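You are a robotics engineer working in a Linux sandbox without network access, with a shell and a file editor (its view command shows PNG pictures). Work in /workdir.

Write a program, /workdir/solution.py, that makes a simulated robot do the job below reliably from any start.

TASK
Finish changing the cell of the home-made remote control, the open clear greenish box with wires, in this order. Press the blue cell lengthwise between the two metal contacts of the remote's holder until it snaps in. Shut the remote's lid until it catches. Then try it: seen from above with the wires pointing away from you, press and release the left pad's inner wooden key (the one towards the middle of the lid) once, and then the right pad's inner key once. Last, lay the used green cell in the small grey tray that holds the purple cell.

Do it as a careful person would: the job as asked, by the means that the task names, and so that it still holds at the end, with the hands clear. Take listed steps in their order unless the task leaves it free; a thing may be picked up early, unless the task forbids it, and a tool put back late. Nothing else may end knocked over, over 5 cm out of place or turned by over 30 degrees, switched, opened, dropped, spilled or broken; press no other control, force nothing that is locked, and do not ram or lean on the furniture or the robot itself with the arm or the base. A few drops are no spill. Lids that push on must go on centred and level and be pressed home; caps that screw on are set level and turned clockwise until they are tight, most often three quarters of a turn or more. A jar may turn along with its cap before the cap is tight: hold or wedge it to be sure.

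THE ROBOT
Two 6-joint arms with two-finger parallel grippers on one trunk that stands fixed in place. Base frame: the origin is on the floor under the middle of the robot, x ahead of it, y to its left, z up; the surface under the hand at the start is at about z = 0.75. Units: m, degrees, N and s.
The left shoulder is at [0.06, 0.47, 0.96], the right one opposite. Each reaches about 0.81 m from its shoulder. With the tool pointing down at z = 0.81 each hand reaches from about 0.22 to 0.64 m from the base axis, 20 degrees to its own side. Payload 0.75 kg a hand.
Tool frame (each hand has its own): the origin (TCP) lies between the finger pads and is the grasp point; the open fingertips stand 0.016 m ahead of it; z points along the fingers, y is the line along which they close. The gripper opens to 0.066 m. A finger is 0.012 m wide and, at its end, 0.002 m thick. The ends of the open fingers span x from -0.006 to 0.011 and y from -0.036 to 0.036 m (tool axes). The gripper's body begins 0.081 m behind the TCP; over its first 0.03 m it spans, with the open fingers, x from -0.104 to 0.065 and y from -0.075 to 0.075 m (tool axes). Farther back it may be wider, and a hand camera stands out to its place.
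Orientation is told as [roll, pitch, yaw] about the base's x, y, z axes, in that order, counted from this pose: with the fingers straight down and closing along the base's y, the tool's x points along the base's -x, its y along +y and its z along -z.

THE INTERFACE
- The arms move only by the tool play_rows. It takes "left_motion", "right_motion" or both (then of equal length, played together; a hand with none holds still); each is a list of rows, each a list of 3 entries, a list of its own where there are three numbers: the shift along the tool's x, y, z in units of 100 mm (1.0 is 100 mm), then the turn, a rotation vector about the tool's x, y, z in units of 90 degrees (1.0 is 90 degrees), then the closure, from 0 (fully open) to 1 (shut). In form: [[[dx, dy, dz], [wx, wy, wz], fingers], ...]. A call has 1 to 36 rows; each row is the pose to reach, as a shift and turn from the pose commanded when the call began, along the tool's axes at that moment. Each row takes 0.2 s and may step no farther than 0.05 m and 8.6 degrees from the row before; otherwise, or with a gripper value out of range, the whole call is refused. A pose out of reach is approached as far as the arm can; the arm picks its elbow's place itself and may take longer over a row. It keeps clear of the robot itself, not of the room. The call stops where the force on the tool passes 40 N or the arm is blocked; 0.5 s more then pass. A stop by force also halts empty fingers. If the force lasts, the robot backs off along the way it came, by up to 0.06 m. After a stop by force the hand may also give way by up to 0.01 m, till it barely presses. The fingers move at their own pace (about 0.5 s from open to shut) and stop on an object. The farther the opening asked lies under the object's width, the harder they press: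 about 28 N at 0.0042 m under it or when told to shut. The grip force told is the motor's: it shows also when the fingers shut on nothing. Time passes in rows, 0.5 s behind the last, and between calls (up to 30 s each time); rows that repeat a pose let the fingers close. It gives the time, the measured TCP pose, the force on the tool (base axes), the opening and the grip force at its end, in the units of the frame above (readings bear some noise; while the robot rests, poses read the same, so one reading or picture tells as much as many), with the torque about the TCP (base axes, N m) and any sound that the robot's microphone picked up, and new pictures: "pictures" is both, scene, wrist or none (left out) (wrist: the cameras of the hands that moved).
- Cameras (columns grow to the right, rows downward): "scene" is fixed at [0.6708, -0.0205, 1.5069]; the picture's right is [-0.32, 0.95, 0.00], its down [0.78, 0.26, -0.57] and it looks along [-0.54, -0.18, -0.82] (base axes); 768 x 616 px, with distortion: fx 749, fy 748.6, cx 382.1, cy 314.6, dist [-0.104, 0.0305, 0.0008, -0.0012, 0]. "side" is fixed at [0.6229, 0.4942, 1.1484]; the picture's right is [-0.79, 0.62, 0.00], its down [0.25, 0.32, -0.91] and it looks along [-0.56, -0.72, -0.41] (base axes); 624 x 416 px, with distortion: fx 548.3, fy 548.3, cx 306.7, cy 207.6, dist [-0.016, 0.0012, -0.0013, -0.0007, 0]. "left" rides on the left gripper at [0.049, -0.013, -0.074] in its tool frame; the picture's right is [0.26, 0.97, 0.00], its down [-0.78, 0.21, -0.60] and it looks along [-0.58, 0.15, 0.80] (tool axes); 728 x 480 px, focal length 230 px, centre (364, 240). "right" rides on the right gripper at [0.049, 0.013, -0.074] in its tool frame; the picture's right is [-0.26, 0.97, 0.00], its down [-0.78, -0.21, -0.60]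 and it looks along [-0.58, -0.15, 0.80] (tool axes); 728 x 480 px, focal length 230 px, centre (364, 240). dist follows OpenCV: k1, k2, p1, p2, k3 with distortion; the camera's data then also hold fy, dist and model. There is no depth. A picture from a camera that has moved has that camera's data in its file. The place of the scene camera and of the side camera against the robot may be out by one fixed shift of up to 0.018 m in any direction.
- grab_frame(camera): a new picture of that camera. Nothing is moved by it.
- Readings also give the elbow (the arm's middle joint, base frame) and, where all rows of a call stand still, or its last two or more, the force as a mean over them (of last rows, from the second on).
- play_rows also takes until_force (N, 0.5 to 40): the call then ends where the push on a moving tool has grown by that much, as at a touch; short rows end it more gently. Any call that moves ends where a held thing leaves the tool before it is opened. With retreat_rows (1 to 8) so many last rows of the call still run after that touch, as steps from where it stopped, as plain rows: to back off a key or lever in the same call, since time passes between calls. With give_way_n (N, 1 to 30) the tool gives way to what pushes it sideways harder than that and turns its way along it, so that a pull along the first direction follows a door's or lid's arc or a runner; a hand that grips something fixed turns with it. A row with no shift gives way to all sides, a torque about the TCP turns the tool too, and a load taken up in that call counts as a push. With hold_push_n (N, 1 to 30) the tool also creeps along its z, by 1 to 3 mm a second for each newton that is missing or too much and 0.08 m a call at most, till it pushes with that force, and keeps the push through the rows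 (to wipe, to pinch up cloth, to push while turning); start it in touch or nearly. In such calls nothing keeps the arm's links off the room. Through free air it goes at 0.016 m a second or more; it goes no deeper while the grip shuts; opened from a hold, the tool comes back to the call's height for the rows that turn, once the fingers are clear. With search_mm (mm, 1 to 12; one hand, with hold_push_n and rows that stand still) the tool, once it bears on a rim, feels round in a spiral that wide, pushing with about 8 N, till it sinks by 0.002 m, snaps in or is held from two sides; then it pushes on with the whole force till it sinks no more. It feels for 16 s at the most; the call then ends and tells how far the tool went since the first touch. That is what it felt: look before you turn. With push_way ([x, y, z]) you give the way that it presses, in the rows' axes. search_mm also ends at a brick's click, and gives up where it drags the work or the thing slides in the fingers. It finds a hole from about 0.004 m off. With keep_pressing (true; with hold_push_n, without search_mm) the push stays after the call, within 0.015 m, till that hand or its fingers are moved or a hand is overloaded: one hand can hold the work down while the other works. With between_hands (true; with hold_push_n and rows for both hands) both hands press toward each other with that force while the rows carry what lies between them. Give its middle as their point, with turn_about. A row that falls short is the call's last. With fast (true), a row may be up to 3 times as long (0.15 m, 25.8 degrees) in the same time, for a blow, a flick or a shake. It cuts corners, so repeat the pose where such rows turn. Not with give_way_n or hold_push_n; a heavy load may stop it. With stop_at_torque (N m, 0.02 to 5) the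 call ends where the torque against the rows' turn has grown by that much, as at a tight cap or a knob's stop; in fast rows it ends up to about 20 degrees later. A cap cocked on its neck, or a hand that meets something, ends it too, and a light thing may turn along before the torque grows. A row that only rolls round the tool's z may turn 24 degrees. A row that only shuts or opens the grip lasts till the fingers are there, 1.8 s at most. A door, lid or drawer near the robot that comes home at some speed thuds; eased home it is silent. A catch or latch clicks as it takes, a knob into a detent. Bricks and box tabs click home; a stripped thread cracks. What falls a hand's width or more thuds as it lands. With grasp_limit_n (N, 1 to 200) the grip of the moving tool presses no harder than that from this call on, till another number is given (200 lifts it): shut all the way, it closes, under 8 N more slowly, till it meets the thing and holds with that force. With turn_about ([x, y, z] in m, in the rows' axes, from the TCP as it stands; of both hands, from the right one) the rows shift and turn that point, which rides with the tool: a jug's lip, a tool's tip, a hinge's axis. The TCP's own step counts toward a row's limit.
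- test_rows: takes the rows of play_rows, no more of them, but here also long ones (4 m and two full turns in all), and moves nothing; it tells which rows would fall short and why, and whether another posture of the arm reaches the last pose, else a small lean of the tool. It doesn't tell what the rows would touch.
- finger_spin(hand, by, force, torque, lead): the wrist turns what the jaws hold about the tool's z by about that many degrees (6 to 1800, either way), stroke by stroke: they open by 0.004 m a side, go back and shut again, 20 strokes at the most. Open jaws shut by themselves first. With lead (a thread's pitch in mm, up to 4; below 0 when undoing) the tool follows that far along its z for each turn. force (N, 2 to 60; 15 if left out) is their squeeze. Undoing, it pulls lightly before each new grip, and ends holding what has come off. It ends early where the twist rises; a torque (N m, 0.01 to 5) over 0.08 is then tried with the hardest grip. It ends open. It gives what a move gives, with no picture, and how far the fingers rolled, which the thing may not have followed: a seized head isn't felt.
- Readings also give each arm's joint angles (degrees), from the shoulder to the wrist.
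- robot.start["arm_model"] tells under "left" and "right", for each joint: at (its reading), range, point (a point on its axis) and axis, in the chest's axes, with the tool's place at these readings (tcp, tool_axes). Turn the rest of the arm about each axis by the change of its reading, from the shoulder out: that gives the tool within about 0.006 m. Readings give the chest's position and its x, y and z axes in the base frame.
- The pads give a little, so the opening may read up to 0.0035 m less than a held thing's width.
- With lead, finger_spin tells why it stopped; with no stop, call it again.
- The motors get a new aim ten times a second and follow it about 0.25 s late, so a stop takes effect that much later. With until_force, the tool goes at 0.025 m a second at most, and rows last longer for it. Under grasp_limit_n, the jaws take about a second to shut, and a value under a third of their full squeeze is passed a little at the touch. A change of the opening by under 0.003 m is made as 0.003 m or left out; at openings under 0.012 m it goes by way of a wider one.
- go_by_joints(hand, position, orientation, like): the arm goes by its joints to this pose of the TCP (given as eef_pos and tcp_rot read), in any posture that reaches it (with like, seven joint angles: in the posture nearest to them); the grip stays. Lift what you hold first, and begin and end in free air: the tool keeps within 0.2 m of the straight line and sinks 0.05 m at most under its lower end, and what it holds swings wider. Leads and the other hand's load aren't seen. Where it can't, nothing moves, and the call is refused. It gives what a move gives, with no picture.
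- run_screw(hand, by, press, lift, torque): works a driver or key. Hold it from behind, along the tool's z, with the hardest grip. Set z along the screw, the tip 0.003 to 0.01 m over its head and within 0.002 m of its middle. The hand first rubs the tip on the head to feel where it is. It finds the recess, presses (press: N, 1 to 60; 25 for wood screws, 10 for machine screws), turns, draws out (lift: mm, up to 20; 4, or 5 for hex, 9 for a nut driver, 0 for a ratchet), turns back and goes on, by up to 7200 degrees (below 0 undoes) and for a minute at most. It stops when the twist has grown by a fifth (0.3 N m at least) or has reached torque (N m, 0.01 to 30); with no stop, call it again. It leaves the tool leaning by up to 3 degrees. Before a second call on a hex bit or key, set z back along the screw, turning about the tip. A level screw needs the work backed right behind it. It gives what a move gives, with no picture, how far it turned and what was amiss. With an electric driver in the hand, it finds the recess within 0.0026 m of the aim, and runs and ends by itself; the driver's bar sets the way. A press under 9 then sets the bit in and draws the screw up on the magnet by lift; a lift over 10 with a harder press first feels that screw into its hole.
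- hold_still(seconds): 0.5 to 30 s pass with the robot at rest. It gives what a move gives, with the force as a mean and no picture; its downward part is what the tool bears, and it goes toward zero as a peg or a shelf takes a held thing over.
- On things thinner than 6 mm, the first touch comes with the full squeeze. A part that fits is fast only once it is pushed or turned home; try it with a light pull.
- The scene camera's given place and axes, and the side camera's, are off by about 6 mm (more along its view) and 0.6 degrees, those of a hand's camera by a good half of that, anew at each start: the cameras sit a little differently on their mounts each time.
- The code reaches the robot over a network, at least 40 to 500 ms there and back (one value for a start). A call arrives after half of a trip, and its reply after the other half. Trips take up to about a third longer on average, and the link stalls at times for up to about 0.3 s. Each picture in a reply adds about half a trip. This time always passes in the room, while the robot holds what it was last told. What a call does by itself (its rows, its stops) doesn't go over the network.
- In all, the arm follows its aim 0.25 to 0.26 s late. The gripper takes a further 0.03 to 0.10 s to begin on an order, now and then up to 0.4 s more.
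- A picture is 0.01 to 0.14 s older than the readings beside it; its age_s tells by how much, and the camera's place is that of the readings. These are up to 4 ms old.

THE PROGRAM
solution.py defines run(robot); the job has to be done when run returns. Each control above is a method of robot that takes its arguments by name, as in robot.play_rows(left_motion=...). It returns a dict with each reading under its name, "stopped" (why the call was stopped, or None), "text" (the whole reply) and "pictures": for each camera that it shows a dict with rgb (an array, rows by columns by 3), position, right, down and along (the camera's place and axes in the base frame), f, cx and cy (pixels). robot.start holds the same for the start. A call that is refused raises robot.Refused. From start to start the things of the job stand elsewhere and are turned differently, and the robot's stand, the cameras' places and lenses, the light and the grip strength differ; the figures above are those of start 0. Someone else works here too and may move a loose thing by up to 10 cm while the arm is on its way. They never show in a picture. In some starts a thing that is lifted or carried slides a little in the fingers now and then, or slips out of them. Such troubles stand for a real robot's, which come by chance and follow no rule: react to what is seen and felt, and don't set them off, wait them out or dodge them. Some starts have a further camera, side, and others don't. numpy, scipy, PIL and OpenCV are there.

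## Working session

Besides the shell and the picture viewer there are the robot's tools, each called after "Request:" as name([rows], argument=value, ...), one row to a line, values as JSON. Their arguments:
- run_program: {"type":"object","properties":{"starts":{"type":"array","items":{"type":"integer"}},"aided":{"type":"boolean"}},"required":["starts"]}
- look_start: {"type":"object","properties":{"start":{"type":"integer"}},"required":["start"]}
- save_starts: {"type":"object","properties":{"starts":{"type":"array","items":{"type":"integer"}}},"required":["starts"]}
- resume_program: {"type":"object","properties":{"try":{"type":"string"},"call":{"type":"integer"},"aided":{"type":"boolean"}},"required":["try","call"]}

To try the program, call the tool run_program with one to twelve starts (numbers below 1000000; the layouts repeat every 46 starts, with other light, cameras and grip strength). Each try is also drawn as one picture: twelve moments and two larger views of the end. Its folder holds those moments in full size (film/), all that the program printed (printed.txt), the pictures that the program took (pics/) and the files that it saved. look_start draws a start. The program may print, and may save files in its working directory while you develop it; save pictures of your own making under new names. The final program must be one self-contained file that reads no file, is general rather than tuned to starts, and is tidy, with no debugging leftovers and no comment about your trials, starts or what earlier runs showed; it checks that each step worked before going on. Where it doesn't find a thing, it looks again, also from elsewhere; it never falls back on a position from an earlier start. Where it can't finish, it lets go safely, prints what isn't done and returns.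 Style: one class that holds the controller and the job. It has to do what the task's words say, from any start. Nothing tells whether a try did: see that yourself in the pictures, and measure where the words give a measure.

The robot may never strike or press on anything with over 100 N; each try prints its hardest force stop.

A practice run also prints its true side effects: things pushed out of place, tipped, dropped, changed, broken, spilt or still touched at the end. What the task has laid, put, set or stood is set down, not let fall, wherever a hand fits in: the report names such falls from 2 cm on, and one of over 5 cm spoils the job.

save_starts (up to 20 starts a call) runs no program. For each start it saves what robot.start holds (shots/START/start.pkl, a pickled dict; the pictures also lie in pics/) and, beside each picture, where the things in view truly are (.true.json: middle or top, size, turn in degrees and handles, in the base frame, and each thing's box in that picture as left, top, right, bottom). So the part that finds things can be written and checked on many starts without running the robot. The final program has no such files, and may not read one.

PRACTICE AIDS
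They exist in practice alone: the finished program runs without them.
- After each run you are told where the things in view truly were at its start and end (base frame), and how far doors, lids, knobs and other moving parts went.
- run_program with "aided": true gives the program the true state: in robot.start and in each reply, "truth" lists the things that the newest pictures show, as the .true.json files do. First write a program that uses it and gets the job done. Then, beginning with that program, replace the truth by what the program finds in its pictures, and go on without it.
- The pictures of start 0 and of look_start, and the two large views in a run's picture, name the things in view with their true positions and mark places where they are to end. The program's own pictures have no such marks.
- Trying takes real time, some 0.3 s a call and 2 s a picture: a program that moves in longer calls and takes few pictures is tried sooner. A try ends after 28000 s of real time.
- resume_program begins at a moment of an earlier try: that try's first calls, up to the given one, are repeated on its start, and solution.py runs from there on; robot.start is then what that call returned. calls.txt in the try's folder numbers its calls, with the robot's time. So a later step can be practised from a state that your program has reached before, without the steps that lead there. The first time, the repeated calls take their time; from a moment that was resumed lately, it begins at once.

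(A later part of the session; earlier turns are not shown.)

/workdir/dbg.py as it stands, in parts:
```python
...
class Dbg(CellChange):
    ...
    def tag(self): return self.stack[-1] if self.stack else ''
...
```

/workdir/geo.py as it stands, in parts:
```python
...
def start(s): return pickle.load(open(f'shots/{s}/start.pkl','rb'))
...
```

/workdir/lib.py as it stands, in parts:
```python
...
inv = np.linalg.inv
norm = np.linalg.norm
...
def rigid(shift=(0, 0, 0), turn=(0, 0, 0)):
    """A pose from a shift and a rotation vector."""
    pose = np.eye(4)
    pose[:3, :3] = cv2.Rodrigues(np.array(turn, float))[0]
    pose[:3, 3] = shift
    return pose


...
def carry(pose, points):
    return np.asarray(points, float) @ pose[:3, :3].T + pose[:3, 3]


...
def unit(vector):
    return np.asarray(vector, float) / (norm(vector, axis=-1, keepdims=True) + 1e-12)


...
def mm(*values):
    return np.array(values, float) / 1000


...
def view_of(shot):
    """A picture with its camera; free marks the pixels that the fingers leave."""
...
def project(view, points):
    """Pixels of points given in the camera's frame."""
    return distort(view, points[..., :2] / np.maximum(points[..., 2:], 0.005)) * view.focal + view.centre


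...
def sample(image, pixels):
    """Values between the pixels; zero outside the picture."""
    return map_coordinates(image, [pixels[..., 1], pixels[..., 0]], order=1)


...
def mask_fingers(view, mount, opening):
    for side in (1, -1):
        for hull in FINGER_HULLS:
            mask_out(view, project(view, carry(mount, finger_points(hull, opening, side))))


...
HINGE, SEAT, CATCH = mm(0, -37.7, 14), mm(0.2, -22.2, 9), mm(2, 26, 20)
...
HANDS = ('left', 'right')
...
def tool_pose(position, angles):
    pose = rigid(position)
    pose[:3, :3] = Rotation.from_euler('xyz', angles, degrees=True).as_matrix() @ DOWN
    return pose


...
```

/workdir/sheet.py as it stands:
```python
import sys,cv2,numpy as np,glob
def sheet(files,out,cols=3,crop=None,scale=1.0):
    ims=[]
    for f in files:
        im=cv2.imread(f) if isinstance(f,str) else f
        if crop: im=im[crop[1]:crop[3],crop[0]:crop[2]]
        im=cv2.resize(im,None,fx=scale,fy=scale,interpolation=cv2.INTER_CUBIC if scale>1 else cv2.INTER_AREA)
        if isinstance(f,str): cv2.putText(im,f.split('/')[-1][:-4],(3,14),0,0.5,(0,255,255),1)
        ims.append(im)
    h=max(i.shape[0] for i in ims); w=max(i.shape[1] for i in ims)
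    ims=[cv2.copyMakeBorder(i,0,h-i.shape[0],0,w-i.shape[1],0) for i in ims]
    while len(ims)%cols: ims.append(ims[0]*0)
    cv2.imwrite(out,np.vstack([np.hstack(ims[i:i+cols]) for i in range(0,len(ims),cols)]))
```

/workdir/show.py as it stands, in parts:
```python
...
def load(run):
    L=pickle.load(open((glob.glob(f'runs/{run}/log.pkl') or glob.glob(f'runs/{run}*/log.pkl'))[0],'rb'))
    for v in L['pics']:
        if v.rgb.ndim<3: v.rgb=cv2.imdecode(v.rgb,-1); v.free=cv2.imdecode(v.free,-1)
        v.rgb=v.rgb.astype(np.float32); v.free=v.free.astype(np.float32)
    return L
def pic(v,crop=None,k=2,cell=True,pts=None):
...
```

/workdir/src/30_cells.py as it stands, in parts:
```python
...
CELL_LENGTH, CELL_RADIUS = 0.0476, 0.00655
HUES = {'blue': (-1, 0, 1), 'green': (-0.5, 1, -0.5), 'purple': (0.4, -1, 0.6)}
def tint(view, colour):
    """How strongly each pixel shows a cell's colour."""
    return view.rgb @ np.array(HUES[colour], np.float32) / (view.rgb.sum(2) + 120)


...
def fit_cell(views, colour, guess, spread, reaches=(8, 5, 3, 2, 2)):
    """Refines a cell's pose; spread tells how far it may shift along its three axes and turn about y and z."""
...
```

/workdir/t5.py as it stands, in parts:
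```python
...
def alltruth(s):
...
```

```bash
cd /workdir; cut -c1-190 runs/009_start1/log.txt | sed -n '131,200p' | grep -v "^     move" | head -40; cat > c1.py <<'E'
from show import *
P=load('009_start1')['pics']
def around(v,pt,r=70,k=4,cell=False):
    c=project(v,carry(inv(v.pose),pt)).astype(int); return pic(v,(c[0]-r,c[1]-int(r*.7),c[0]+r,c[1]+int(r*.7)),k,cell)
sheet([around(P[n],carry(P[n].found['remote'],SEAT),60,4) for n in (34,35,39,40,44,45)],'v/a.png',3)
E
python c1.py
```

```text
SETBACK 245.0 RuntimeError('the blue cell did not snap in')
recover t=245/154
inspect remote t=248/154
   56 left remote [0.79] 0.1s d[1.6 1.1 1.8] tip[ -1.5  -2.3 104.1] lid 122 rc [596 109] -57
   56 left blue [0.98] 0.0s d[0.6 0.8 1.3] tip[-22.8  18.8  83.3]
   56 left blue [0.98] 0.0s d[ 0.  -0.   0.1] tip[-23.6  18.7  83. ]
   cell_in [  0.8 -21.8  18.1] [ 55.5  -0.5 -14.1] true [  0.3 -21.6  14. ] 18
   56 left blue [0.98] 0.0s d[ 0. -0. -0.] tip[-24.3  18.8  82.8]
   cell_in [  0.8 -21.8  18. ] [ 55.4  -0.6 -14.5] true [  0.3 -21.6  14. ] 18
press_cell 12 t=249/156
   57 left remote [0.8] 0.1s d[-0.9 -1.6  0.2] tip[-17.4 -20.6  51.7] lid 122 rc [596 109] -57
   58 left remote [0.79] 0.1s d[ 0.  -0.3  0. ] tip[-14.6 -21.3  35.2] lid 122 rc [596 109] -57
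   59 left remote [0.78] 0.1s d[ 0.1 -0.   0.2] tip[-15.  -21.5  27. ] lid 122 rc [596 109] -57
   push 12 '' lean 14
   60 left remote [0.77] 0.1s d[-1.1  1.8 -0.4] tip[ -9.7 -18.7  68.7] lid 122 rc [595 109] -58
   60 left blue [0.96] 0.0s d[-2.   0.1 -1. ] vs true[108.  -50.7   6.3] tip[-22.8   2.2  47.5]
   cell_in [  0.5 -21.8  17.1] [ 55.5  -0.9 -14.3] true [-101.5  -85.1   11. ] 34
   61 left remote [0.74] 0.1s d[-1.3  0.5 -1.9] tip[-12.3  35.7  69.5] lid 122 rc [595 109] -58
   measured 0.98 [  0.6 -22.   15. ] [ 55.2  -1.  -15.4]
press_cell 18 t=265/167
   62 left remote [0.79] 0.1s d[ 0.7 -1.1  1.8] tip[-20.3 -24.2  49.9] lid 122 rc [595 109] -58
   63 left remote [0.79] 0.1s d[-0.2 -0.2  0.4] tip[-15.2 -21.5  36. ] lid 122 rc [595 109] -58
   64 left remote [0.79] 0.1s d[ 0.1 -0.1 -0.2] tip[-14.6 -21.9  28.8] lid 122 rc [595 109] -58
   push 18 '' lean 14
   65 left remote [0.77] 0.2s d[-2.1  4.1 -0.3] tip[-12.6 -19.4  59.6] lid 122 rc [592 113] -58
   65 left blue [0.98] 0.0s d[-2.8  3.6 -0.1] vs true[105.2 -47.2   6.2] tip[-23.7   1.6  37.7]
   cell_in [  0.5 -21.7  17.1] [ 55.3  -1.  -14.8] true [-96.6 -84.7  11. ] 34
   66 left remote [0.72] 0.1s d[-1.1  0.1 -1.8] tip[-15.3  34.2  56.1] lid 122 rc [592 113] -58
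   measured 0.91 [  0.7 -21.9  14.8] [ 55.2  -1.  -15.2]
press_cell 24 t=281/178
   67 left remote [0.77] 0.1s d[ 1.4 -0.5  2.1] tip[-17.6 -23.4  45.7] lid 122 rc [592 113] -58
   68 left remote [0.78] 0.1s d[-0.2 -0.4  0.3] tip[-14.5 -22.   36.4] lid 122 rc [592 113] -58
   69 left remote [0.77] 0.1s d[-0.3  0.  -0. ] tip[-13.4 -22.2  29.4] lid 122 rc [592 113] -58
   push 24 '' lean 11
   70 left remote [0.78] 0.1s d[-1.4  3.6 -0.2] tip[-14.8 -18.5  60.8] lid 123 rc [590 116] -59
   70 left blue [0.96] 0.0s d[-1.8  3.   1.1] vs true[103.4 -44.2   7.3] tip[-26.6   2.6  37.2]
   cell_in [  0.6 -21.8  17.8] [ 55.1  -0.9 -15.7] true [-91.5 -86.2  11. ] 34
   71 left remote [0.74] 0.1s d[-1.3  0.5 -1.5] tip[-14.3  37.3  63.3] lid 123 rc [590 116] -59
   measured 0.94 [  0.8 -22.1  14.9] [ 54.9  -0.9 -16.5]
SETBACK 296.5 RuntimeError('the blue cell does not lie on the holder')
```

View /workdir/v/a.png

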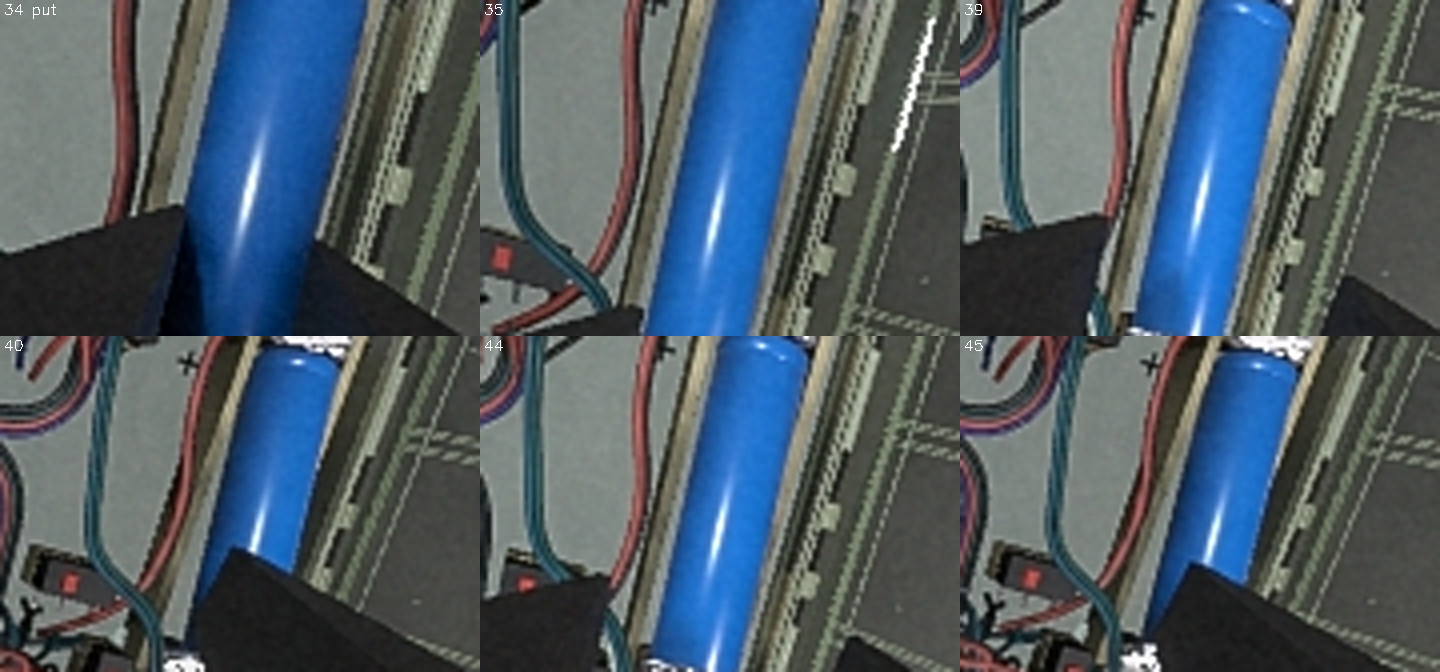

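```bash
cd /workdir; cat > c1.py <<'E'
from show import *
P=load('009_start1')['pics']
def around(v,pt,r=70,k=4,cell=False):
    c=project(v,carry(inv(v.pose),pt)).astype(int); return pic(v,(c[0]-int(r*.8),c[1]-r,c[0]+int(r*.8),c[1]+r),k,cell)
sheet([around(P[n],carry(P[n].found['remote'],SEAT),r,k) for n,r,k in ((35,100,3.3),(44,80,4.125),(56,55,6))],'v/a.png',3)
E
python c1.py; ls runs/009_start1 runs/009_start1/film; tail -30 runs/009_start1/printed.txt | cut -c1-250
```

```text
runs/009_start1:
calls.txt
film
film.png
log.pkl
log.txt
pics
printed.txt
solution.py

runs/009_start1/film:
00_0s.png
01_17s.png
02_36s.png
03_49s.png
04_79s.png
05_95s.png
06_121s.png
07_136s.png
08_179s.png
09_214s.png
10_270s.png
11_301s.png
  File "solution.py", line 1375, in logged
    try: return step()
                ~~~~^^
  File "solution.py", line 1134, in load_cell
    arm = self.inspect('remote')
  File "solution.py", line 1395, in method
    try: return inner(self,*a,**k)
                ~~~~~^^^^^^^^^^^^^
  File "solution.py", line 1001, in inspect
    if norm(self.hover(arm, name, side)[:3, 3] - before[:3, 3]) < 0.045:
            ~~~~~~~~~~^^^^^^^^^^^^^^^^^
  File "solution.py", line 992, in hover
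    return self.track(arm, name)
           ~~~~~~~~~~^^^^^^^^^^^
  File "solution.py", line 959, in track
    if not self.find(self.look(arm), name):
           ~~~~~~~~~^^^^^^^^^^^^^^^^^^^^^^
  File "solution.py", line 1344, in find
    known=self.places.get(name); t0=time.time(); del SCORES[:]; ok=super().find(view,name); o=f'   {view.n} {view.cam} {name} {SCORES[:1]+SCORES[1:][-1:]} {time.time()-t0:.1f}s'
                                                                   ~~~~~~~~~~~~^^^^^^^^^^^
  File "solution.py", line 931, in find
    place = self.find_cell(view, name, known) if name in HUES else self.find_model(view, name, known)
                                                                   ~~~~~~~~~~~~~~~^^^^^^^^^^^^^^^^^^^
  File "solution.py", line 949, in find_model
    model = TRAY if name == 'tray' else remote_model(self.lid, self.loaded)
                                        ~~~~~~~~~~~~^^^^^^^^^^^^^^^^^^^^^^^
  File "solution.py", line 575, in remote_model
    return model_of(hull, box, *[CELL_PARTS] * loaded, (carry(lid_pose(lid), LID_PARTS[0]), *LID_PARTS[1:]))
                                ~~~~~~~~~~~~~^~~~~~~~
TypeError: can't multiply sequence by non-int of type 'numpy.bool'
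```

View /workdir/v/a.png

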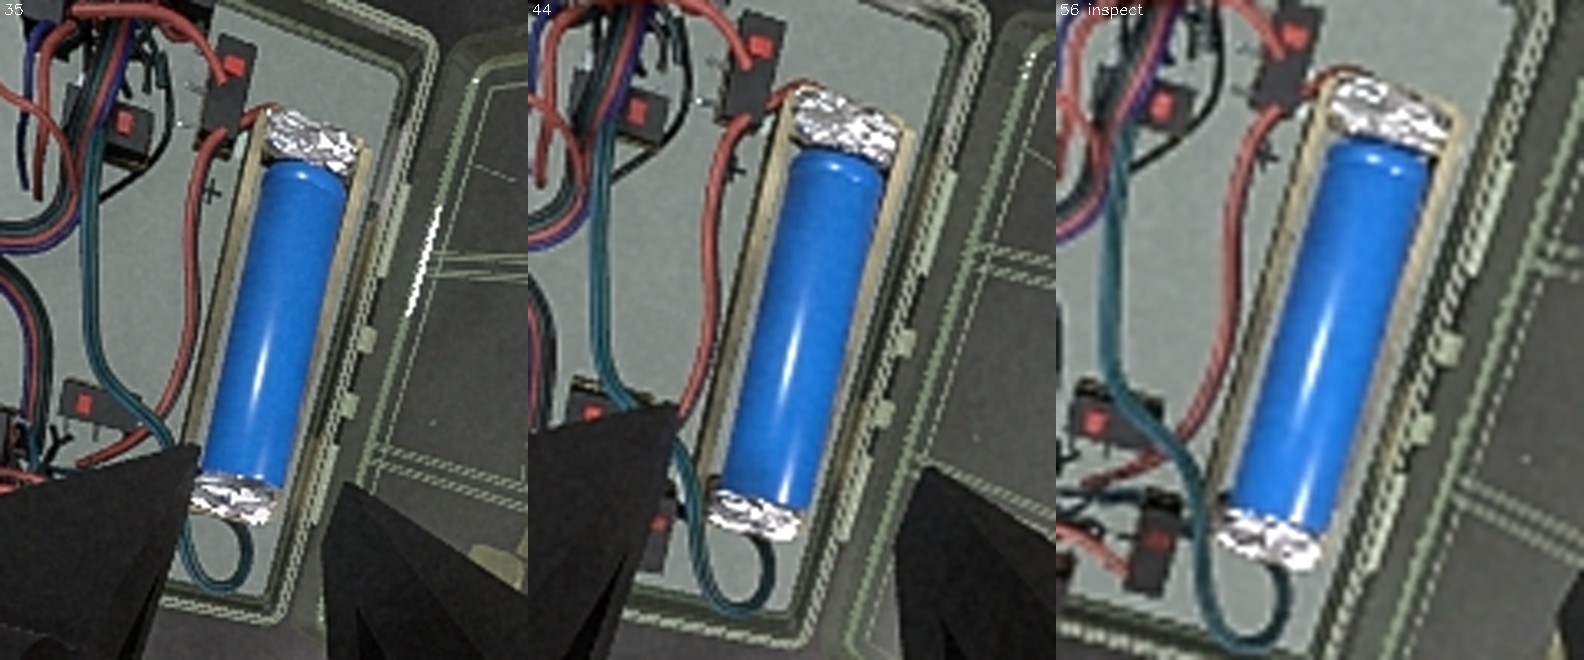

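```bash
cd /workdir; for r in 008_start13 009_start26 009_start28; do echo == $r; awk '/put left remote|put right remote/{f=1} /raise_lid/{f=0} f' runs/$r/log.txt | grep -E "cell\[|cell_in|measured|push|!!" | tail -6 | cut -c1-170; grep "     end" runs/$r/log.txt; done; echo; cut -c1-175 runs/009_start12/log.txt | grep -v "^     move" | sed -n '3,70p'
```

```text
== 008_start13
   18 right remote [0.66] 0.1s d[ 0.5 -0.1 -0.2] tip[  1.8 -21.3  18.7] cell[  0.  -21.4  19.3] [0.  1.5] true[  0.1 -21.   19. ] lid 120 rc [ 389 -119] -3
   19 right remote [0.7] 0.1s d[0.  0.6 0.6] tip[  1.8 -22.1  14.1] cell[  0.4 -22.1  15.3] [-0.4  0.5] true[  0.1 -21.   15. ] lid 121 rc [ 389 -119] -3
   cell_in [  0.5 -22.3  15.7] [57.3 -1.4  0.9] true [ -0.2 -22.   15. ] 17
  !! 80.6 None {'heard': 'snap'}
   push 12 'snap' lean 3
   cell_in [  0.  -22.2  12.5] [57.2 -1.   3.5] true [ -0.2 -22.    9. ] 26
     end 1 axis [0. 1.] 0.169
     end -1 axis [-0. -1.] 0.228
== 009_start26
   21 right remote [0.55, 0.63] 1.1s d[-2.6  3.7  0.7] tip[ 16.2 -22.5  12.4] cell[  0.9 -23.1  14. ] [-1.1 -1.8] true[ -0.  -21.8  11. ] lid 122 rc [437 -87] -74
   cell_in [  1.1 -22.8  14.7] [57.3 -0.4  2.3] true [ -0.  -21.8  11. ] 5
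  !! 114.7 None {'heard': 'snap'}
   push 12 'snap' lean 4
   cell_in [ -0.8 -22.2   8.1] [57.2  0.   3.5] true [ -0.  -21.8   9. ] 8
   measured 0.9 [ -0.9 -22.2   9.1] [57.1  0.3  5.1]
     end 1 axis [-0.2  1. ] 0.127
     end -1 axis [ 0.1 -1. ] 0.140
== 009_start28
   28 left remote [0.72] 0.1s d[-0.5  0.1 -0. ] tip[ -4.2 -22.3  12.8] cell[ -0.9 -23.1  15.8] [-0.4  1.5] true[ -0.3 -22.2  15. ] lid 121 rc [599 108] -125
   cell_in [ -1.1 -23.4  15.5] [57.2 -0.8  2.8] true [  0.5 -21.6  14. ] 23
  !! 125.5 None {'heard': 'snap'}
   push 12 'snap' lean 14
   cell_in [  0.3 -22.3   9.4] [57.3 -1.6  1.7] true [  0.1 -21.6   9. ] 20
   measured 0.97 [  0.1 -22.3   8.8] [57.3 -1.5  0.9]
     end 1 axis [0. 1.] 0.202
     end -1 axis [-0. -1.] 0.223

inspect remote t=20/11
 survey remote t=20/11
   4 scene remote [0.87, 0.79] 1.1s at[ 391.2 -202.7  759.4] vs true[0.2 0.3 9.4] lid 120 rc [ 391 -203] -87
   5 right remote [0.14, 0.9] 1.2s d[-0.2 12.3 -7. ] tip[  7.1   2.1 103.2] lid 120 rc [ 391 -203] -87
inspect blue t=26/19
 survey blue t=26/19
   6 scene blue [0.6, 0.28] 0.1s at[358.6  60.2 759. ] vs true[ 58.6 280.2   2. ]
   7 left blue [0.74, 0.77] 0.1s d[ 4.4 -1.4  4. ] vs true[ 63.  278.9   6. ] tip[ 1.9  3.5 92. ]
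find_plus_end left t=37/26
   8 left blue [0.51, 0.98] 0.1s d[-1.1 -1.2 -1.8] vs true[ 61.9 277.7   4.2] tip[109.1   4.   84.2]
     end 1 axis [0. 1.] 0.069
   9 left blue [0.56, 0.64] 0.1s d[2.7 5.6 0. ] vs true[ 64.6 283.2   4.2] tip[-103.8    4.5   93.2]
     end -1 axis [-0. -1.] 0.071
pick blue t=53/34
   plan right total 1.6 here 0.2 side -1.0 off -1 pitch -8 roll 0
   10 right blue [0.76] 0.0s d[-3.2  0.8  5.8] vs true[ 61.4 284.   10. ] tip[-2.2  2.8 84.3]
   11 right blue [0.82] 0.0s d[-0.  -2.2 -0.9] vs true[ 61.4 281.8   9.1] tip[-3.2 -0.8 42.9]
   12 right blue [0.64, 0.96] 0.1s d[-0.5 -1.7 -0.3] vs true[ 60.9 280.1   8.9] tip[-2.3  2.  13.9]
   13 right blue [0.62, 1.0] 0.1s d[ 0.1 -0.7 -1. ] vs true[ 61.  279.4   7.9] tip[-0.5  2.3 -5.7]
     held 14 [0.64, 0.64] 0.0153 [ 0.5 -1.3 -7.4] -3.6 taken [ 0.1 -0.  -5.7] -6.4
put right remote t=78/50
   15 right remote [0.2, 0.22] 1.3s NOT FOUND
SETBACK 83.6 RuntimeError('the remote is not where it was')
recover t=84/58
 set_down right t=84/58
     held 16 [0.57, 0.66] 0.0153 [ 1.2 -1.2 -9.3] -10.3 taken [ 0.1 -0.  -5.7] -6.4
inspect remote t=97/70
 survey remote t=97/70
   17 scene remote [0.88, 0.79] 0.9s at[ 391.1 -203.   759.1] vs true[ 0.1 -0.   9.1] lid 124 rc [ 391 -203] -87
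   18 right remote [0.13, 0.9] 1.1s d[-0.1 11.9 -6.7] tip[  4.    2.3 104.4] lid 124 rc [ 391 -203] -87
   18 right blue [0.0, 0.57] 0.1s NOT FOUND
inspect blue t=108/78
   19 left blue [0.97] 0.0s d[-4.7 -3.8 -5.1] tip[ 1.4  3.3 92.6]
find_plus_end left t=120/82
   20 left blue [0.81] 0.0s d[ 2.5 -0.3  2.9] vs true[ 58.3 277.5  10.7] tip[104.5  -1.8  78.2]
     end 1 axis [-0. -1.] 0.079
   21 left blue [0.65, 1.0] 0.2s d[-5.4  3.5 -4.6] tip[-96.4   6.6  91. ]
     end -1 axis [-0.  1.] 0.025
pick blue t=130/89
   plan right total 1.4 here 0.2 side -1.0 off -0 pitch -4 roll 5
   22 right blue [1.0] 0.0s d[0.3 2.7 2.9] tip[ 1.1 -6.5 91.2]
   23 right blue [0.93] 0.0s d[ 0.1 -2.6 -1.3] tip[-4.  -3.3 45.9]
   24 right blue [0.78] 0.0s d[ 0.6 -1.9  1.6] tip[-1.  -4.1  8.7]
   25 right blue [0.18, 0.91] 0.1s NOT FOUND
SETBACK 145.2 RuntimeError('the blue cell is not where it was')
recover t=145/97
inspect remote t=148/98
   26 right remote [0.87] 0.1s d[-0.2  0.1 -0.6] tip[ -8.4   6.4 104.1] lid 124 rc [ 391 -203] -87
inspect blue t=150/100
 survey blue t=150/100
   27 scene blue [0.78, 0.17] 0.2s at[353.6  65.2 756.9] vs true[-7.4 12.2 -4.1]
   28 left blue [1.0] 0.0s d[ 6.2 -3.8  7.3] tip[-2.6  6.4 90.6]
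find_plus_end left t=161/105
   29 left blue [0.63, 1.0] 0.2s d[-3.1  2.9 -1.3] tip[93.5 -1.6 92.8]
     end 1 axis [-0.  1.] 0.022
   30 left blue [0.8] 0.0s d[ 5.1 -0.1  2. ] vs true[ 61.9 284.2   8. ] tip[-105.     3.9   81.1]
     end -1 axis [-0. -1.] 0.083
pick blue t=177/114
   plan right total 2.0 here 0.5 side -1.0 off 9 pitch -8 roll 5
   31 right blue [1.0] 0.0s d[-4.3  3.   2.1] tip[ 7.1 -2.4 91.2]
   32 right blue [1.0] 0.0s d[ 0.1 -2.2  1.1] tip[ 4.4 -3.8 38.1]
   33 right blue [0.91] 0.0s d[ 0.5 -1.9  0.8] tip[ 8.  -1.9 10.5]
   34 right blue [0.77] 0.0s d[ 0.4 -0.8  0.2] tip[ 7.9  1.5 -4. ]
     held 35 [0.78] 0.0153 [ 8.5 -0.9 -3.5] -7.2 taken [ 8.4 -0.  -3. ] -7.4
put right remote t=202/129
   36 right remote [0.16, 0.41] 1.3s NOT FOUND
SETBACK 206.5 RuntimeError('the remote is not where it was')
recover t=206/135
```

```bash
cd /workdir; cat geo.py | head -40; cat t8.py | head -40; python show.py 009_start12 6 7 15 18 36 5
```

```text
import json,pickle,numpy as np,cv2
def truth(s,c='scene'):
    return json.load(open(f'shots/{s}/pics/000_{c}.true.json'))['things']
def start(s): return pickle.load(open(f'shots/{s}/start.pkl','rb'))
def proj(p,P):
    P=np.atleast_2d(np.asarray(P,float)); d=P-p['position']
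    z=d@p['along']; x=d@p['right']/z; y=d@p['down']/z
    if 'dist' in p and p['dist'] is not None:
        k1,k2,p1,p2,k3=p['dist']; r2=x*x+y*y; f=1+k1*r2+k2*r2*r2+k3*r2**3
        x,y=x*f+2*p1*x*y+p2*(r2+2*x*x), y*f+p1*(r2+2*y*y)+2*p2*x*y
    return np.stack([p['cx']+p['f']*x,p['cy']+p.get('fy',p['f'])*y],-1)
from t5 import *
import lib
R=[]
for s in range(40):
    st=geo.start(s); T=alltruth(s)
    if 'blue' not in T:
        t=T.get('cell tray',T.get('purple'))
        if t is None: continue
        c=np.array(t['centre'])-[0.04 if 'cell tray' in T else 0.064,0.27,0]; T['blue']=dict(centre=c)
    for c in ('scene','side','left','right'):
        view=view_of(st['pictures'][c])
        if c in HANDS: mask_fingers(view,inv(view.pose)@tool_pose(st[c+'_eef_pos'],st[c+'_tcp_rot']),.066)
        for n in ('blue','green'):
            if n not in T: continue
            ti=blur(tint(view,n),0.7)
            for P in cells_in(view,n):
                d=norm((P[:3,3]-T[n]['centre'])[:2])*1e3
                px,nr=cell_outline(view,inv(view.pose)@P); k=view.focal[0]/norm(P[:3,3]-view.pose[:3,3])
                ins=sample(ti,px+nr*(0.003*k+.5)); out=sample(ti,px-nr*(0.003*k+1.5)); ok=sample(view.free,px)>.99
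                lv=np.median(ins[ok])
                R.append((d<40,s,c,n,d,lv,(ins[ok]>.4*lv).mean(),(out[ok]<.4*lv).mean(),(P[2,3]-.757)*1e3,P[2,0]*57))
for true in (True,False):
  for n in('blue','green'):
    A=np.array([r[5:] for r in R if r[0]==true and r[3]==n])
    if len(A): print(true,n,len(A)); print(np.round(np.percentile(A,[0,5,50,95,100],axis=0).T,2).tolist())
for r in R if 0 else [r for r in R if r[4]>70]:
    if not r[0] and r[6]>.75 and r[7]>.75 or r[0] and min(r[6:8])<.8: print(*r[:4],np.round(r[4:],2).tolist())
```

View /workdir/v/a.png

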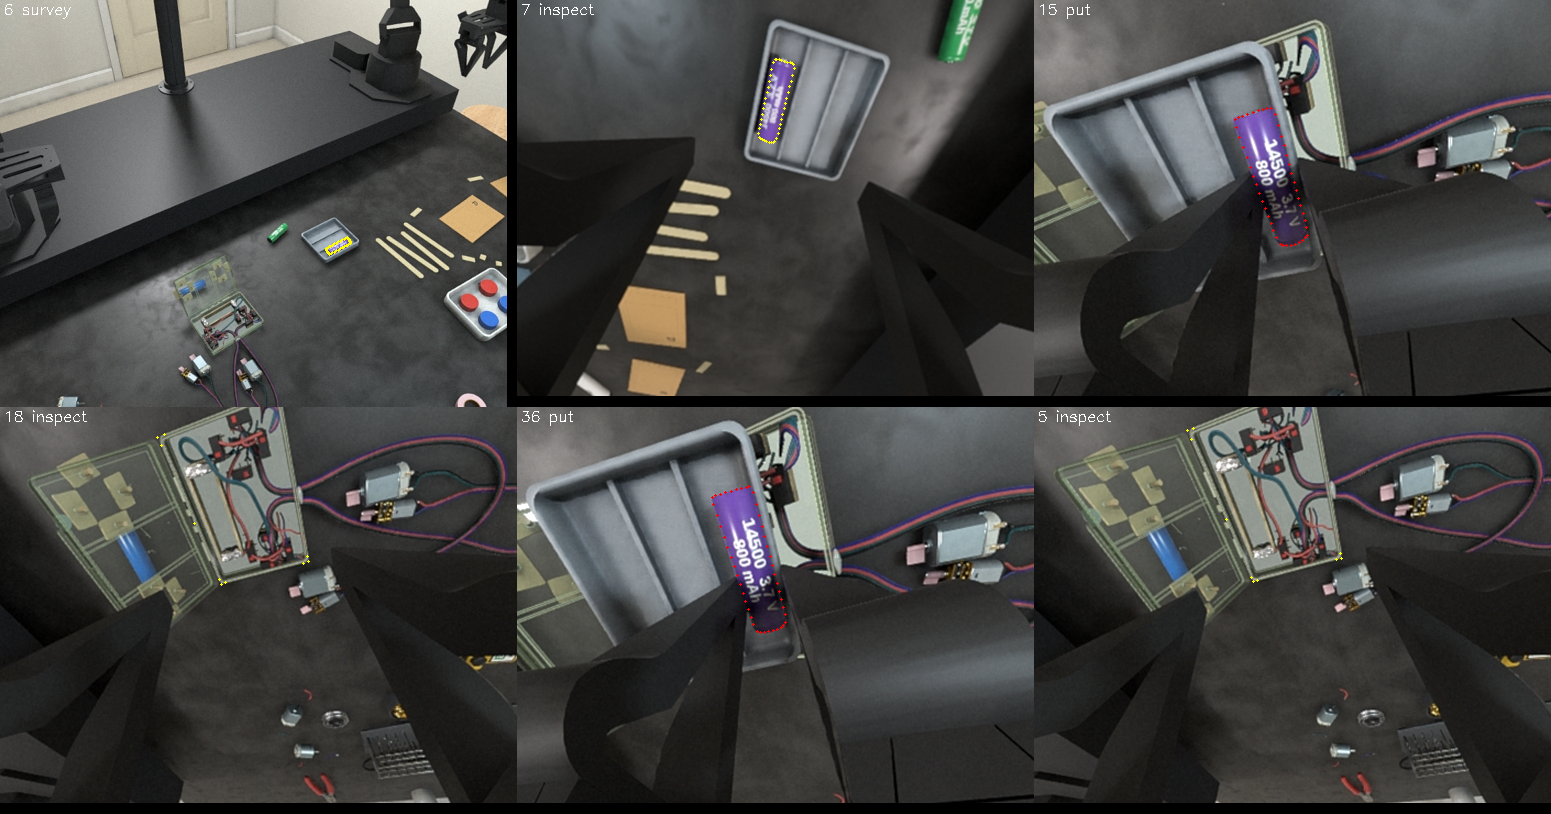

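```bash
cd /workdir; cat t5.py | head -30
cat > t9.py <<'E'
from t5 import *
import colorsys
R=[]
for s in range(40):
    st=geo.start(s); T=alltruth(s)
    for c in ('scene','side','left','right'):
        view=view_of(st['pictures'][c])
        if c in HANDS: mask_fingers(view,inv(view.pose)@tool_pose(st[c+'_eef_pos'],st[c+'_tcp_rot']),.066)
        for n in HUES:
            if n not in T or 'yaw' not in T[n]: continue
            G=rigid(T[n]['centre'],(0,0,np.radians(T[n]['yaw'])))
            p=carry(inv(view.pose),G[:3,3])
            if p[2]<.05 or sample(view.free,project(view,p[None]))[0]<.99: continue
            P,share,vis=fit_cell([view],n,G,(.01,.01,.003,.03,.05),(12,8,5,3,2))
            if share<.6 or vis<.5: continue
            pts=mm(*[(x,y,0) for x in range(-20,21,2) for y in (-4,-2,0,2,4)])
            px=project(view,carry(inv(view.pose)@P,pts)); px=px[sample(view.free,px)>.99]
            rgb=np.array([sample(view.rgb[...,k],px) for k in range(3)]).T
            m=np.median(rgb,0); ch=(m.max()-m.min())/(m.sum()+120)
            R.append((n,c,s,colorsys.rgb_to_hsv(*m)[0]*360,ch,*m))
for n in HUES:
  for c in (('scene',),('side',),HANDS):
    A=np.array([r[3:] for r in R if r[0]==n and r[1] in c])
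    if len(A): print(n,c,len(A),np.round(np.percentile(A[:,:2],[0,5,50,95,100],axis=0).T,2).tolist(),np.median(A[:,2:],0).round())
E
python t9.py
```

```text
from lib import *
import geo,time,sys
np.set_printoptions(precision=1,suppress=True,linewidth=200)
cv2.setNumThreads(1)
M=remote_model(LID_OPEN,False)
def alltruth(s):
    T={}
    for c in ('scene','side','left','right'):
        for t in geo.truth(s,c):
            if 'centre' not in t: continue
            n=t['name']
            if n=='lithium cell': n='blue' if t['yaw']==-90 and t['centre'][1]<-.05 else 'purple' if t['centre'][2]>.76 else 'green'
            if c=='scene' or n not in T: T[n]=t
    return T
if __name__=='__main__':
  for s in range(int(sys.argv[1]),int(sys.argv[2])):
    st=geo.start(s); T=alltruth(s); o='%2d'%s
    for c in sys.argv[3:]:
        v=view_of(st['pictures'][c]); t0=time.time()
        if c in HANDS: mask_fingers(v,inv(v.pose)@tool_pose(st[c+'_eef_pos'],st[c+'_tcp_rot']),.066)
        vis={t['name'] for t in geo.truth(s,c)}; o+=' |'
        for n,m in (('remote control',M),('cell tray',TRAY)):
            P,sc=search(v,m)
            if P is None or n not in T: o+=' %s none %.2f'%(n[:2],sc); continue
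            d=norm((P[:3,3]-T[n]['centre'])[:2])*1e3; y=(np.degrees(np.arctan2(P[1,0],P[0,0]))-T[n]['yaw']+180)%360-180
            o+=' %s%s %.2f%s'%(n[:2],'' if n in vis else '?',sc,'' if d<35 and abs(y)<10 else ' X%d/%d'%(d,y))
        for n in ('blue','green'):
            F=cells_in(v,n); o+=' '+n[0]+':'+','.join('%d'%(norm((P[:3,3]-T[n]['centre'])[:2])*1e3) if n in T else '?' for P in F)
    print(o,flush=True)
blue ('scene',) 18 [[206.81, 210.08, 212.42, 214.36, 214.5], [0.15, 0.27, 0.32, 0.37, 0.38]] [ 42. 109. 185.]
blue ('side',) 19 [[210.68, 211.62, 213.12, 215.51, 215.81], [0.26, 0.26, 0.31, 0.33, 0.35]] [ 39.  98. 167.]
blue ('left', 'right') 18 [[209.82, 210.75, 212.62, 214.36, 214.76], [0.29, 0.29, 0.33, 0.36, 0.36]] [ 43. 111. 197.]
green ('scene',) 37 [[99.68, 131.88, 141.03, 147.48, 151.33], [0.09, 0.11, 0.18, 0.22, 0.23]] [ 71. 153.  98.]
green ('side',) 32 [[128.5, 132.39, 138.57, 145.08, 148.4], [0.12, 0.14, 0.18, 0.2, 0.22]] [ 54. 123.  77.]
green ('left', 'right') 27 [[72.58, 118.73, 135.22, 142.45, 143.65], [0.07, 0.08, 0.11, 0.17, 0.2]] [116. 176. 128.]
purple ('scene',) 28 [[246.86, 251.14, 259.69, 271.27, 271.73], [0.07, 0.08, 0.12, 0.17, 0.18]] [136. 120. 183.]
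purple ('side',) 20 [[245.51, 246.78, 261.13, 267.64, 273.11], [0.08, 0.09, 0.14, 0.19, 0.19]] [121.  98. 162.]
purple ('left', 'right') 39 [[249.2, 252.17, 260.46, 270.63, 273.72], [0.09, 0.11, 0.13, 0.15, 0.17]] [137. 111. 182.]
```

```bash
cd /workdir; cat > c2.py <<'E'
from show import *
ims=[]
for r in ('009_start26','009_start28','009_start1','008_start13'):
    P=[v for v in load(r)['pics'] if hasattr(v,'sleeve')][-2:]
    for v in P:
        C=v.found['blue']; c=project(v,carry(inv(v.pose)@C,[v.end*.012,0,0])).astype(int)
        im=pic(v,(c[0]-24,c[1]-28,c[0]+24,c[1]+28),8,True); cv2.putText(im,'%.3f'%v.sleeve,(3,34),0,.6,(255,255,255),1); ims.append(im)
sheet(ims,'v/b.png',4)
E
python c2.py
```

```text
(no output)
```

View /workdir/v/b.png

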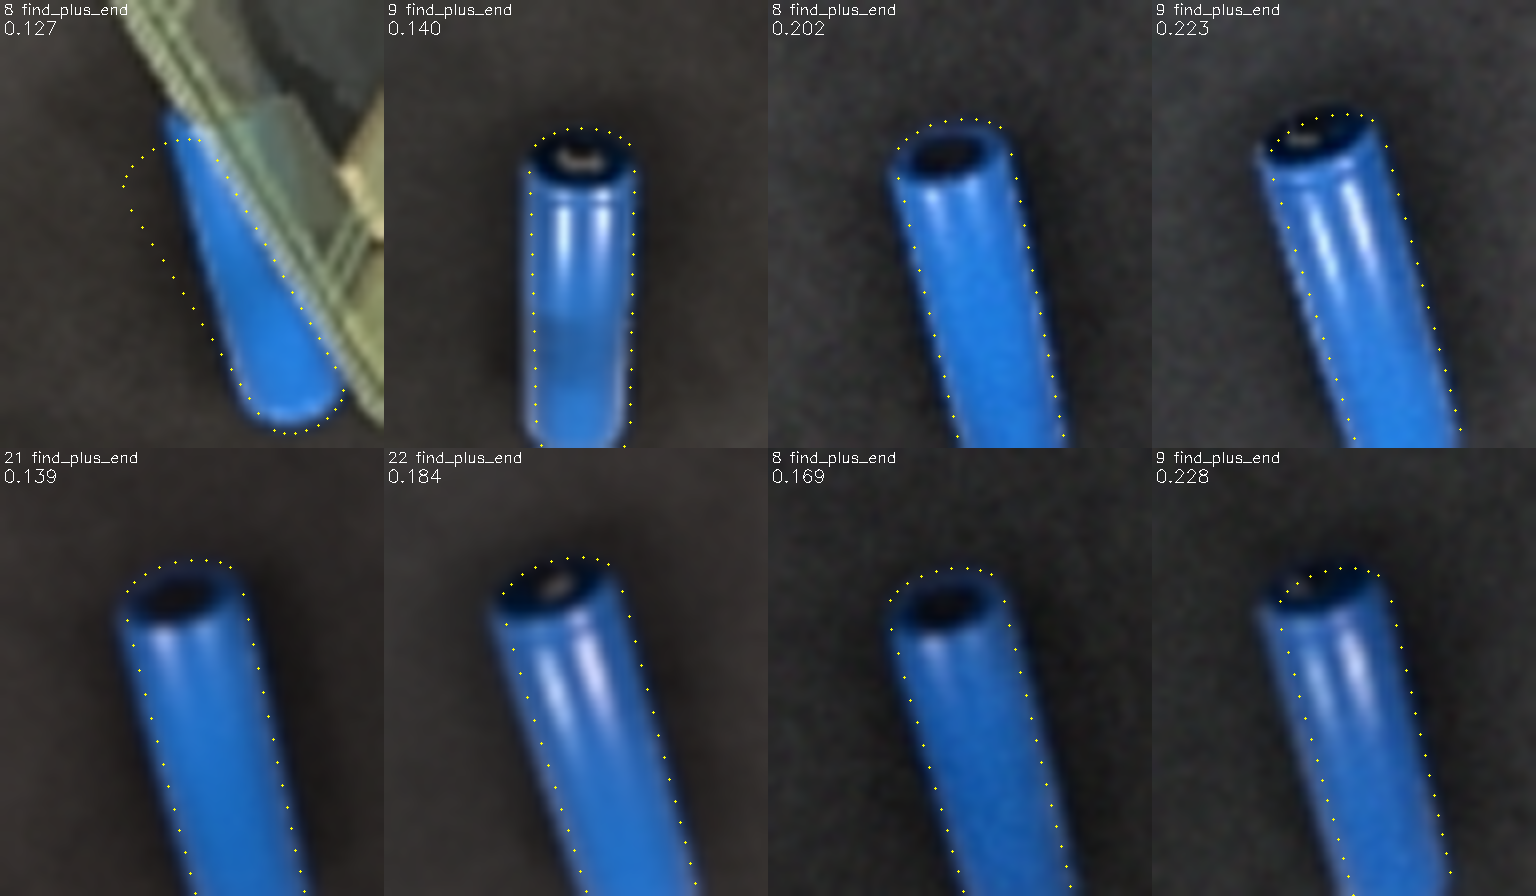

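```bash
cd /workdir; cat > c3.py <<'E'
from show import *
ims=[]
def unwrap(v,C):
    P=inv(v.pose)@C; m,ax=P[:3,3],P[:3,0]; tow=unit((m@ax)*ax-m); ac=np.cross(ax,tow)
    x=np.arange(-28,28.01,.25)/1000; a=np.linspace(-1.1,1.1,41)
    pts=m+x[None,:,None]*ax+0.007*(np.cos(a)[:,None,None]*tow+np.sin(a)[:,None,None]*ac)
    px=project(v,pts).astype(np.float32)
    return cv2.remap(v.rgb,px,None,cv2.INTER_CUBIC),norm(m),np.degrees(np.arcsin(-m@ax/norm(m)))
if __name__=='__main__':
  for r in ('009_start26','009_start28','009_start1','008_start13'):
    for v in load(r)['pics']:
        if 'blue' in v.found and v.cam in HANDS and v.tag in('inspect','pick','find_plus_end') and not(r=='009_start1' and (v.n<16 or v.n>27)):
            C=v.found['blue']
            if C[1,0]>0: C=C@rigid(turn=(0,0,np.pi))
            im,d,an=unwrap(v,C); im=cv2.resize(im[...,::-1].clip(0,255).astype(np.uint8),None,fx=1.7,fy=1.7); cv2.putText(im,f'{r[-2:]} {v.n} {d*1e3:.0f} {an:.0f}',(60,14),0,.45,(255,255,255),1); ims.append(im)
  sheet(ims,'v/b.png',4)
E
python c3.py
```

```text
(no output)
```

View /workdir/v/b.png

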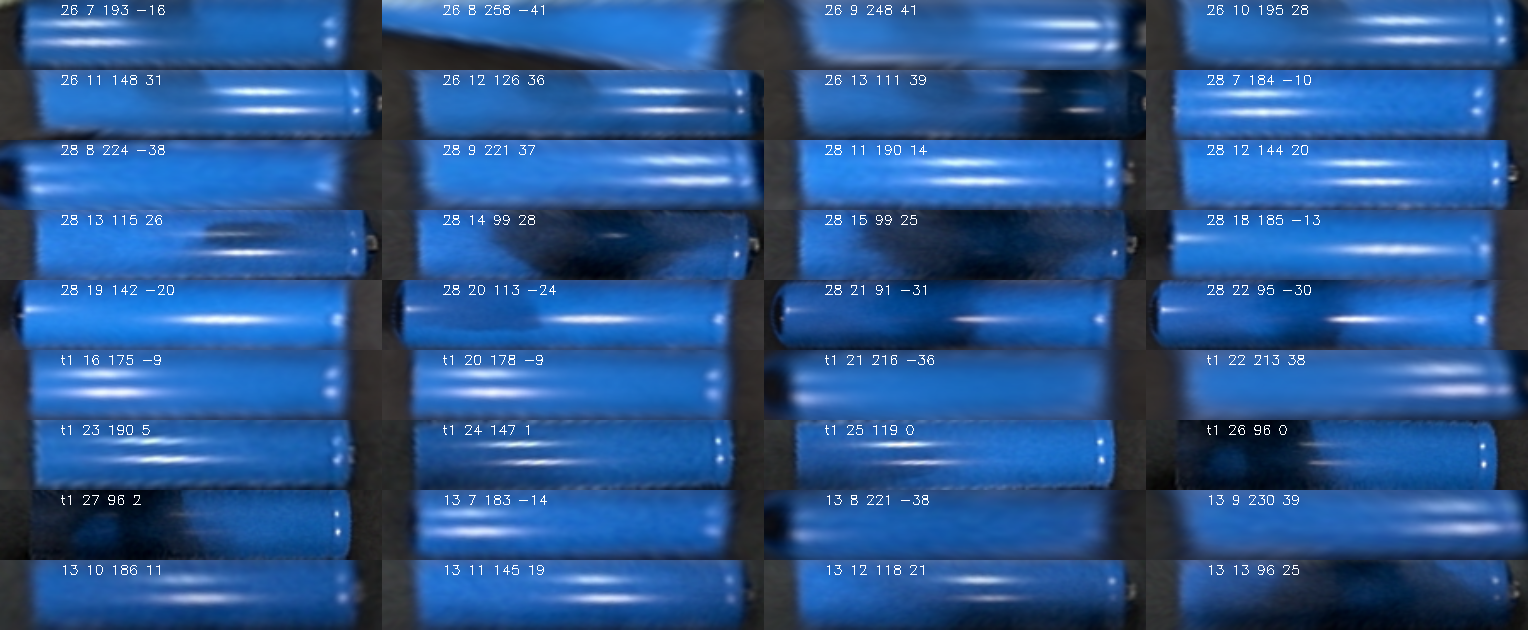

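```bash
cd /workdir; cat > c4.py <<'E'
from show import *
def glints(view,cell):
    place=inv(view.pose)@cell; middle,axis=place[:3,3],place[:3,0]
    toward=unit((middle@axis)*axis-middle); angles=np.linspace(-.9,.9,19)[:,None,None]
    along=np.arange(-0.027,0.0271,0.00025)
    px=project(view,middle+along[:,None]*axis+CELL_RADIUS*(np.cos(angles)*toward+np.sin(angles)*np.cross(axis,toward)))
    light=sample(np.log(view.rgb[...,:2].sum(2)+60),px); sleeve=(sample(tint(view,'blue'),px)>.15)&(sample(view.free,px)>.99)
    k=6
    ridge=np.maximum(0,light[:,k:-k]-np.maximum(light[:,:-2*k],light[:,2*k:]))*sleeve[:,:-2*k]*sleeve[:,2*k:]
    prof=np.sqrt((ridge**2).mean(0)); x=along[k:-k]
    return prof[x<-.017].max(),prof[x>.017].max(),x[prof.argmax()]*1e3
if __name__=='__main__':
  for r in ('009_start26','009_start28','009_start1','008_start13'):
    o=r+' '
    for v in load(r)['pics']:
        if 'blue' in v.found and v.cam in HANDS and v.tag in('inspect','pick','find_plus_end') and not(r=='009_start1' and (v.n<16 or v.n>27)):
            C=v.found['blue']
            if C[1,0]>0: C=C@rigid(turn=(0,0,np.pi))
            a,b,x=glints(v,C); o+=f'| {v.n}{v.tag[0]} {a*100:.0f}/{b*100:.0f} {x:.0f} '
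    print(o)
E
python c4.py
```

```text
009_start26 | 7i 2/29 21 | 8f 2/4 19 | 9f 3/7 22 | 10p 5/32 24 | 11p 4/29 24 | 12p 5/32 24 | 13p 5/6 23 
009_start28 | 7i 2/27 21 | 8f 8/10 20 | 9f 4/10 25 | 11p 5/33 23 | 12p 6/35 23 | 13p 5/28 24 | 14p 6/30 24 | 15p 5/29 23 | 18p 7/18 22 | 19p 8/24 22 | 20p 8/26 22 | 21p 7/28 22 | 22p 8/28 22 
009_start1 | 16i 1/26 21 | 20i 1/23 21 | 21f 5/3 -21 | 22f 3/3 -20 | 23p 5/26 22 | 24p 2/33 22 | 25p 3/34 22 | 26p 1/39 22 | 27p 0/38 22 
008_start13 | 7i 2/15 21 | 8f 7/5 -21 | 9f 1/4 25 | 10p 3/23 22 | 11p 6/23 23 | 12p 3/23 23 | 13p 5/21 23 
```

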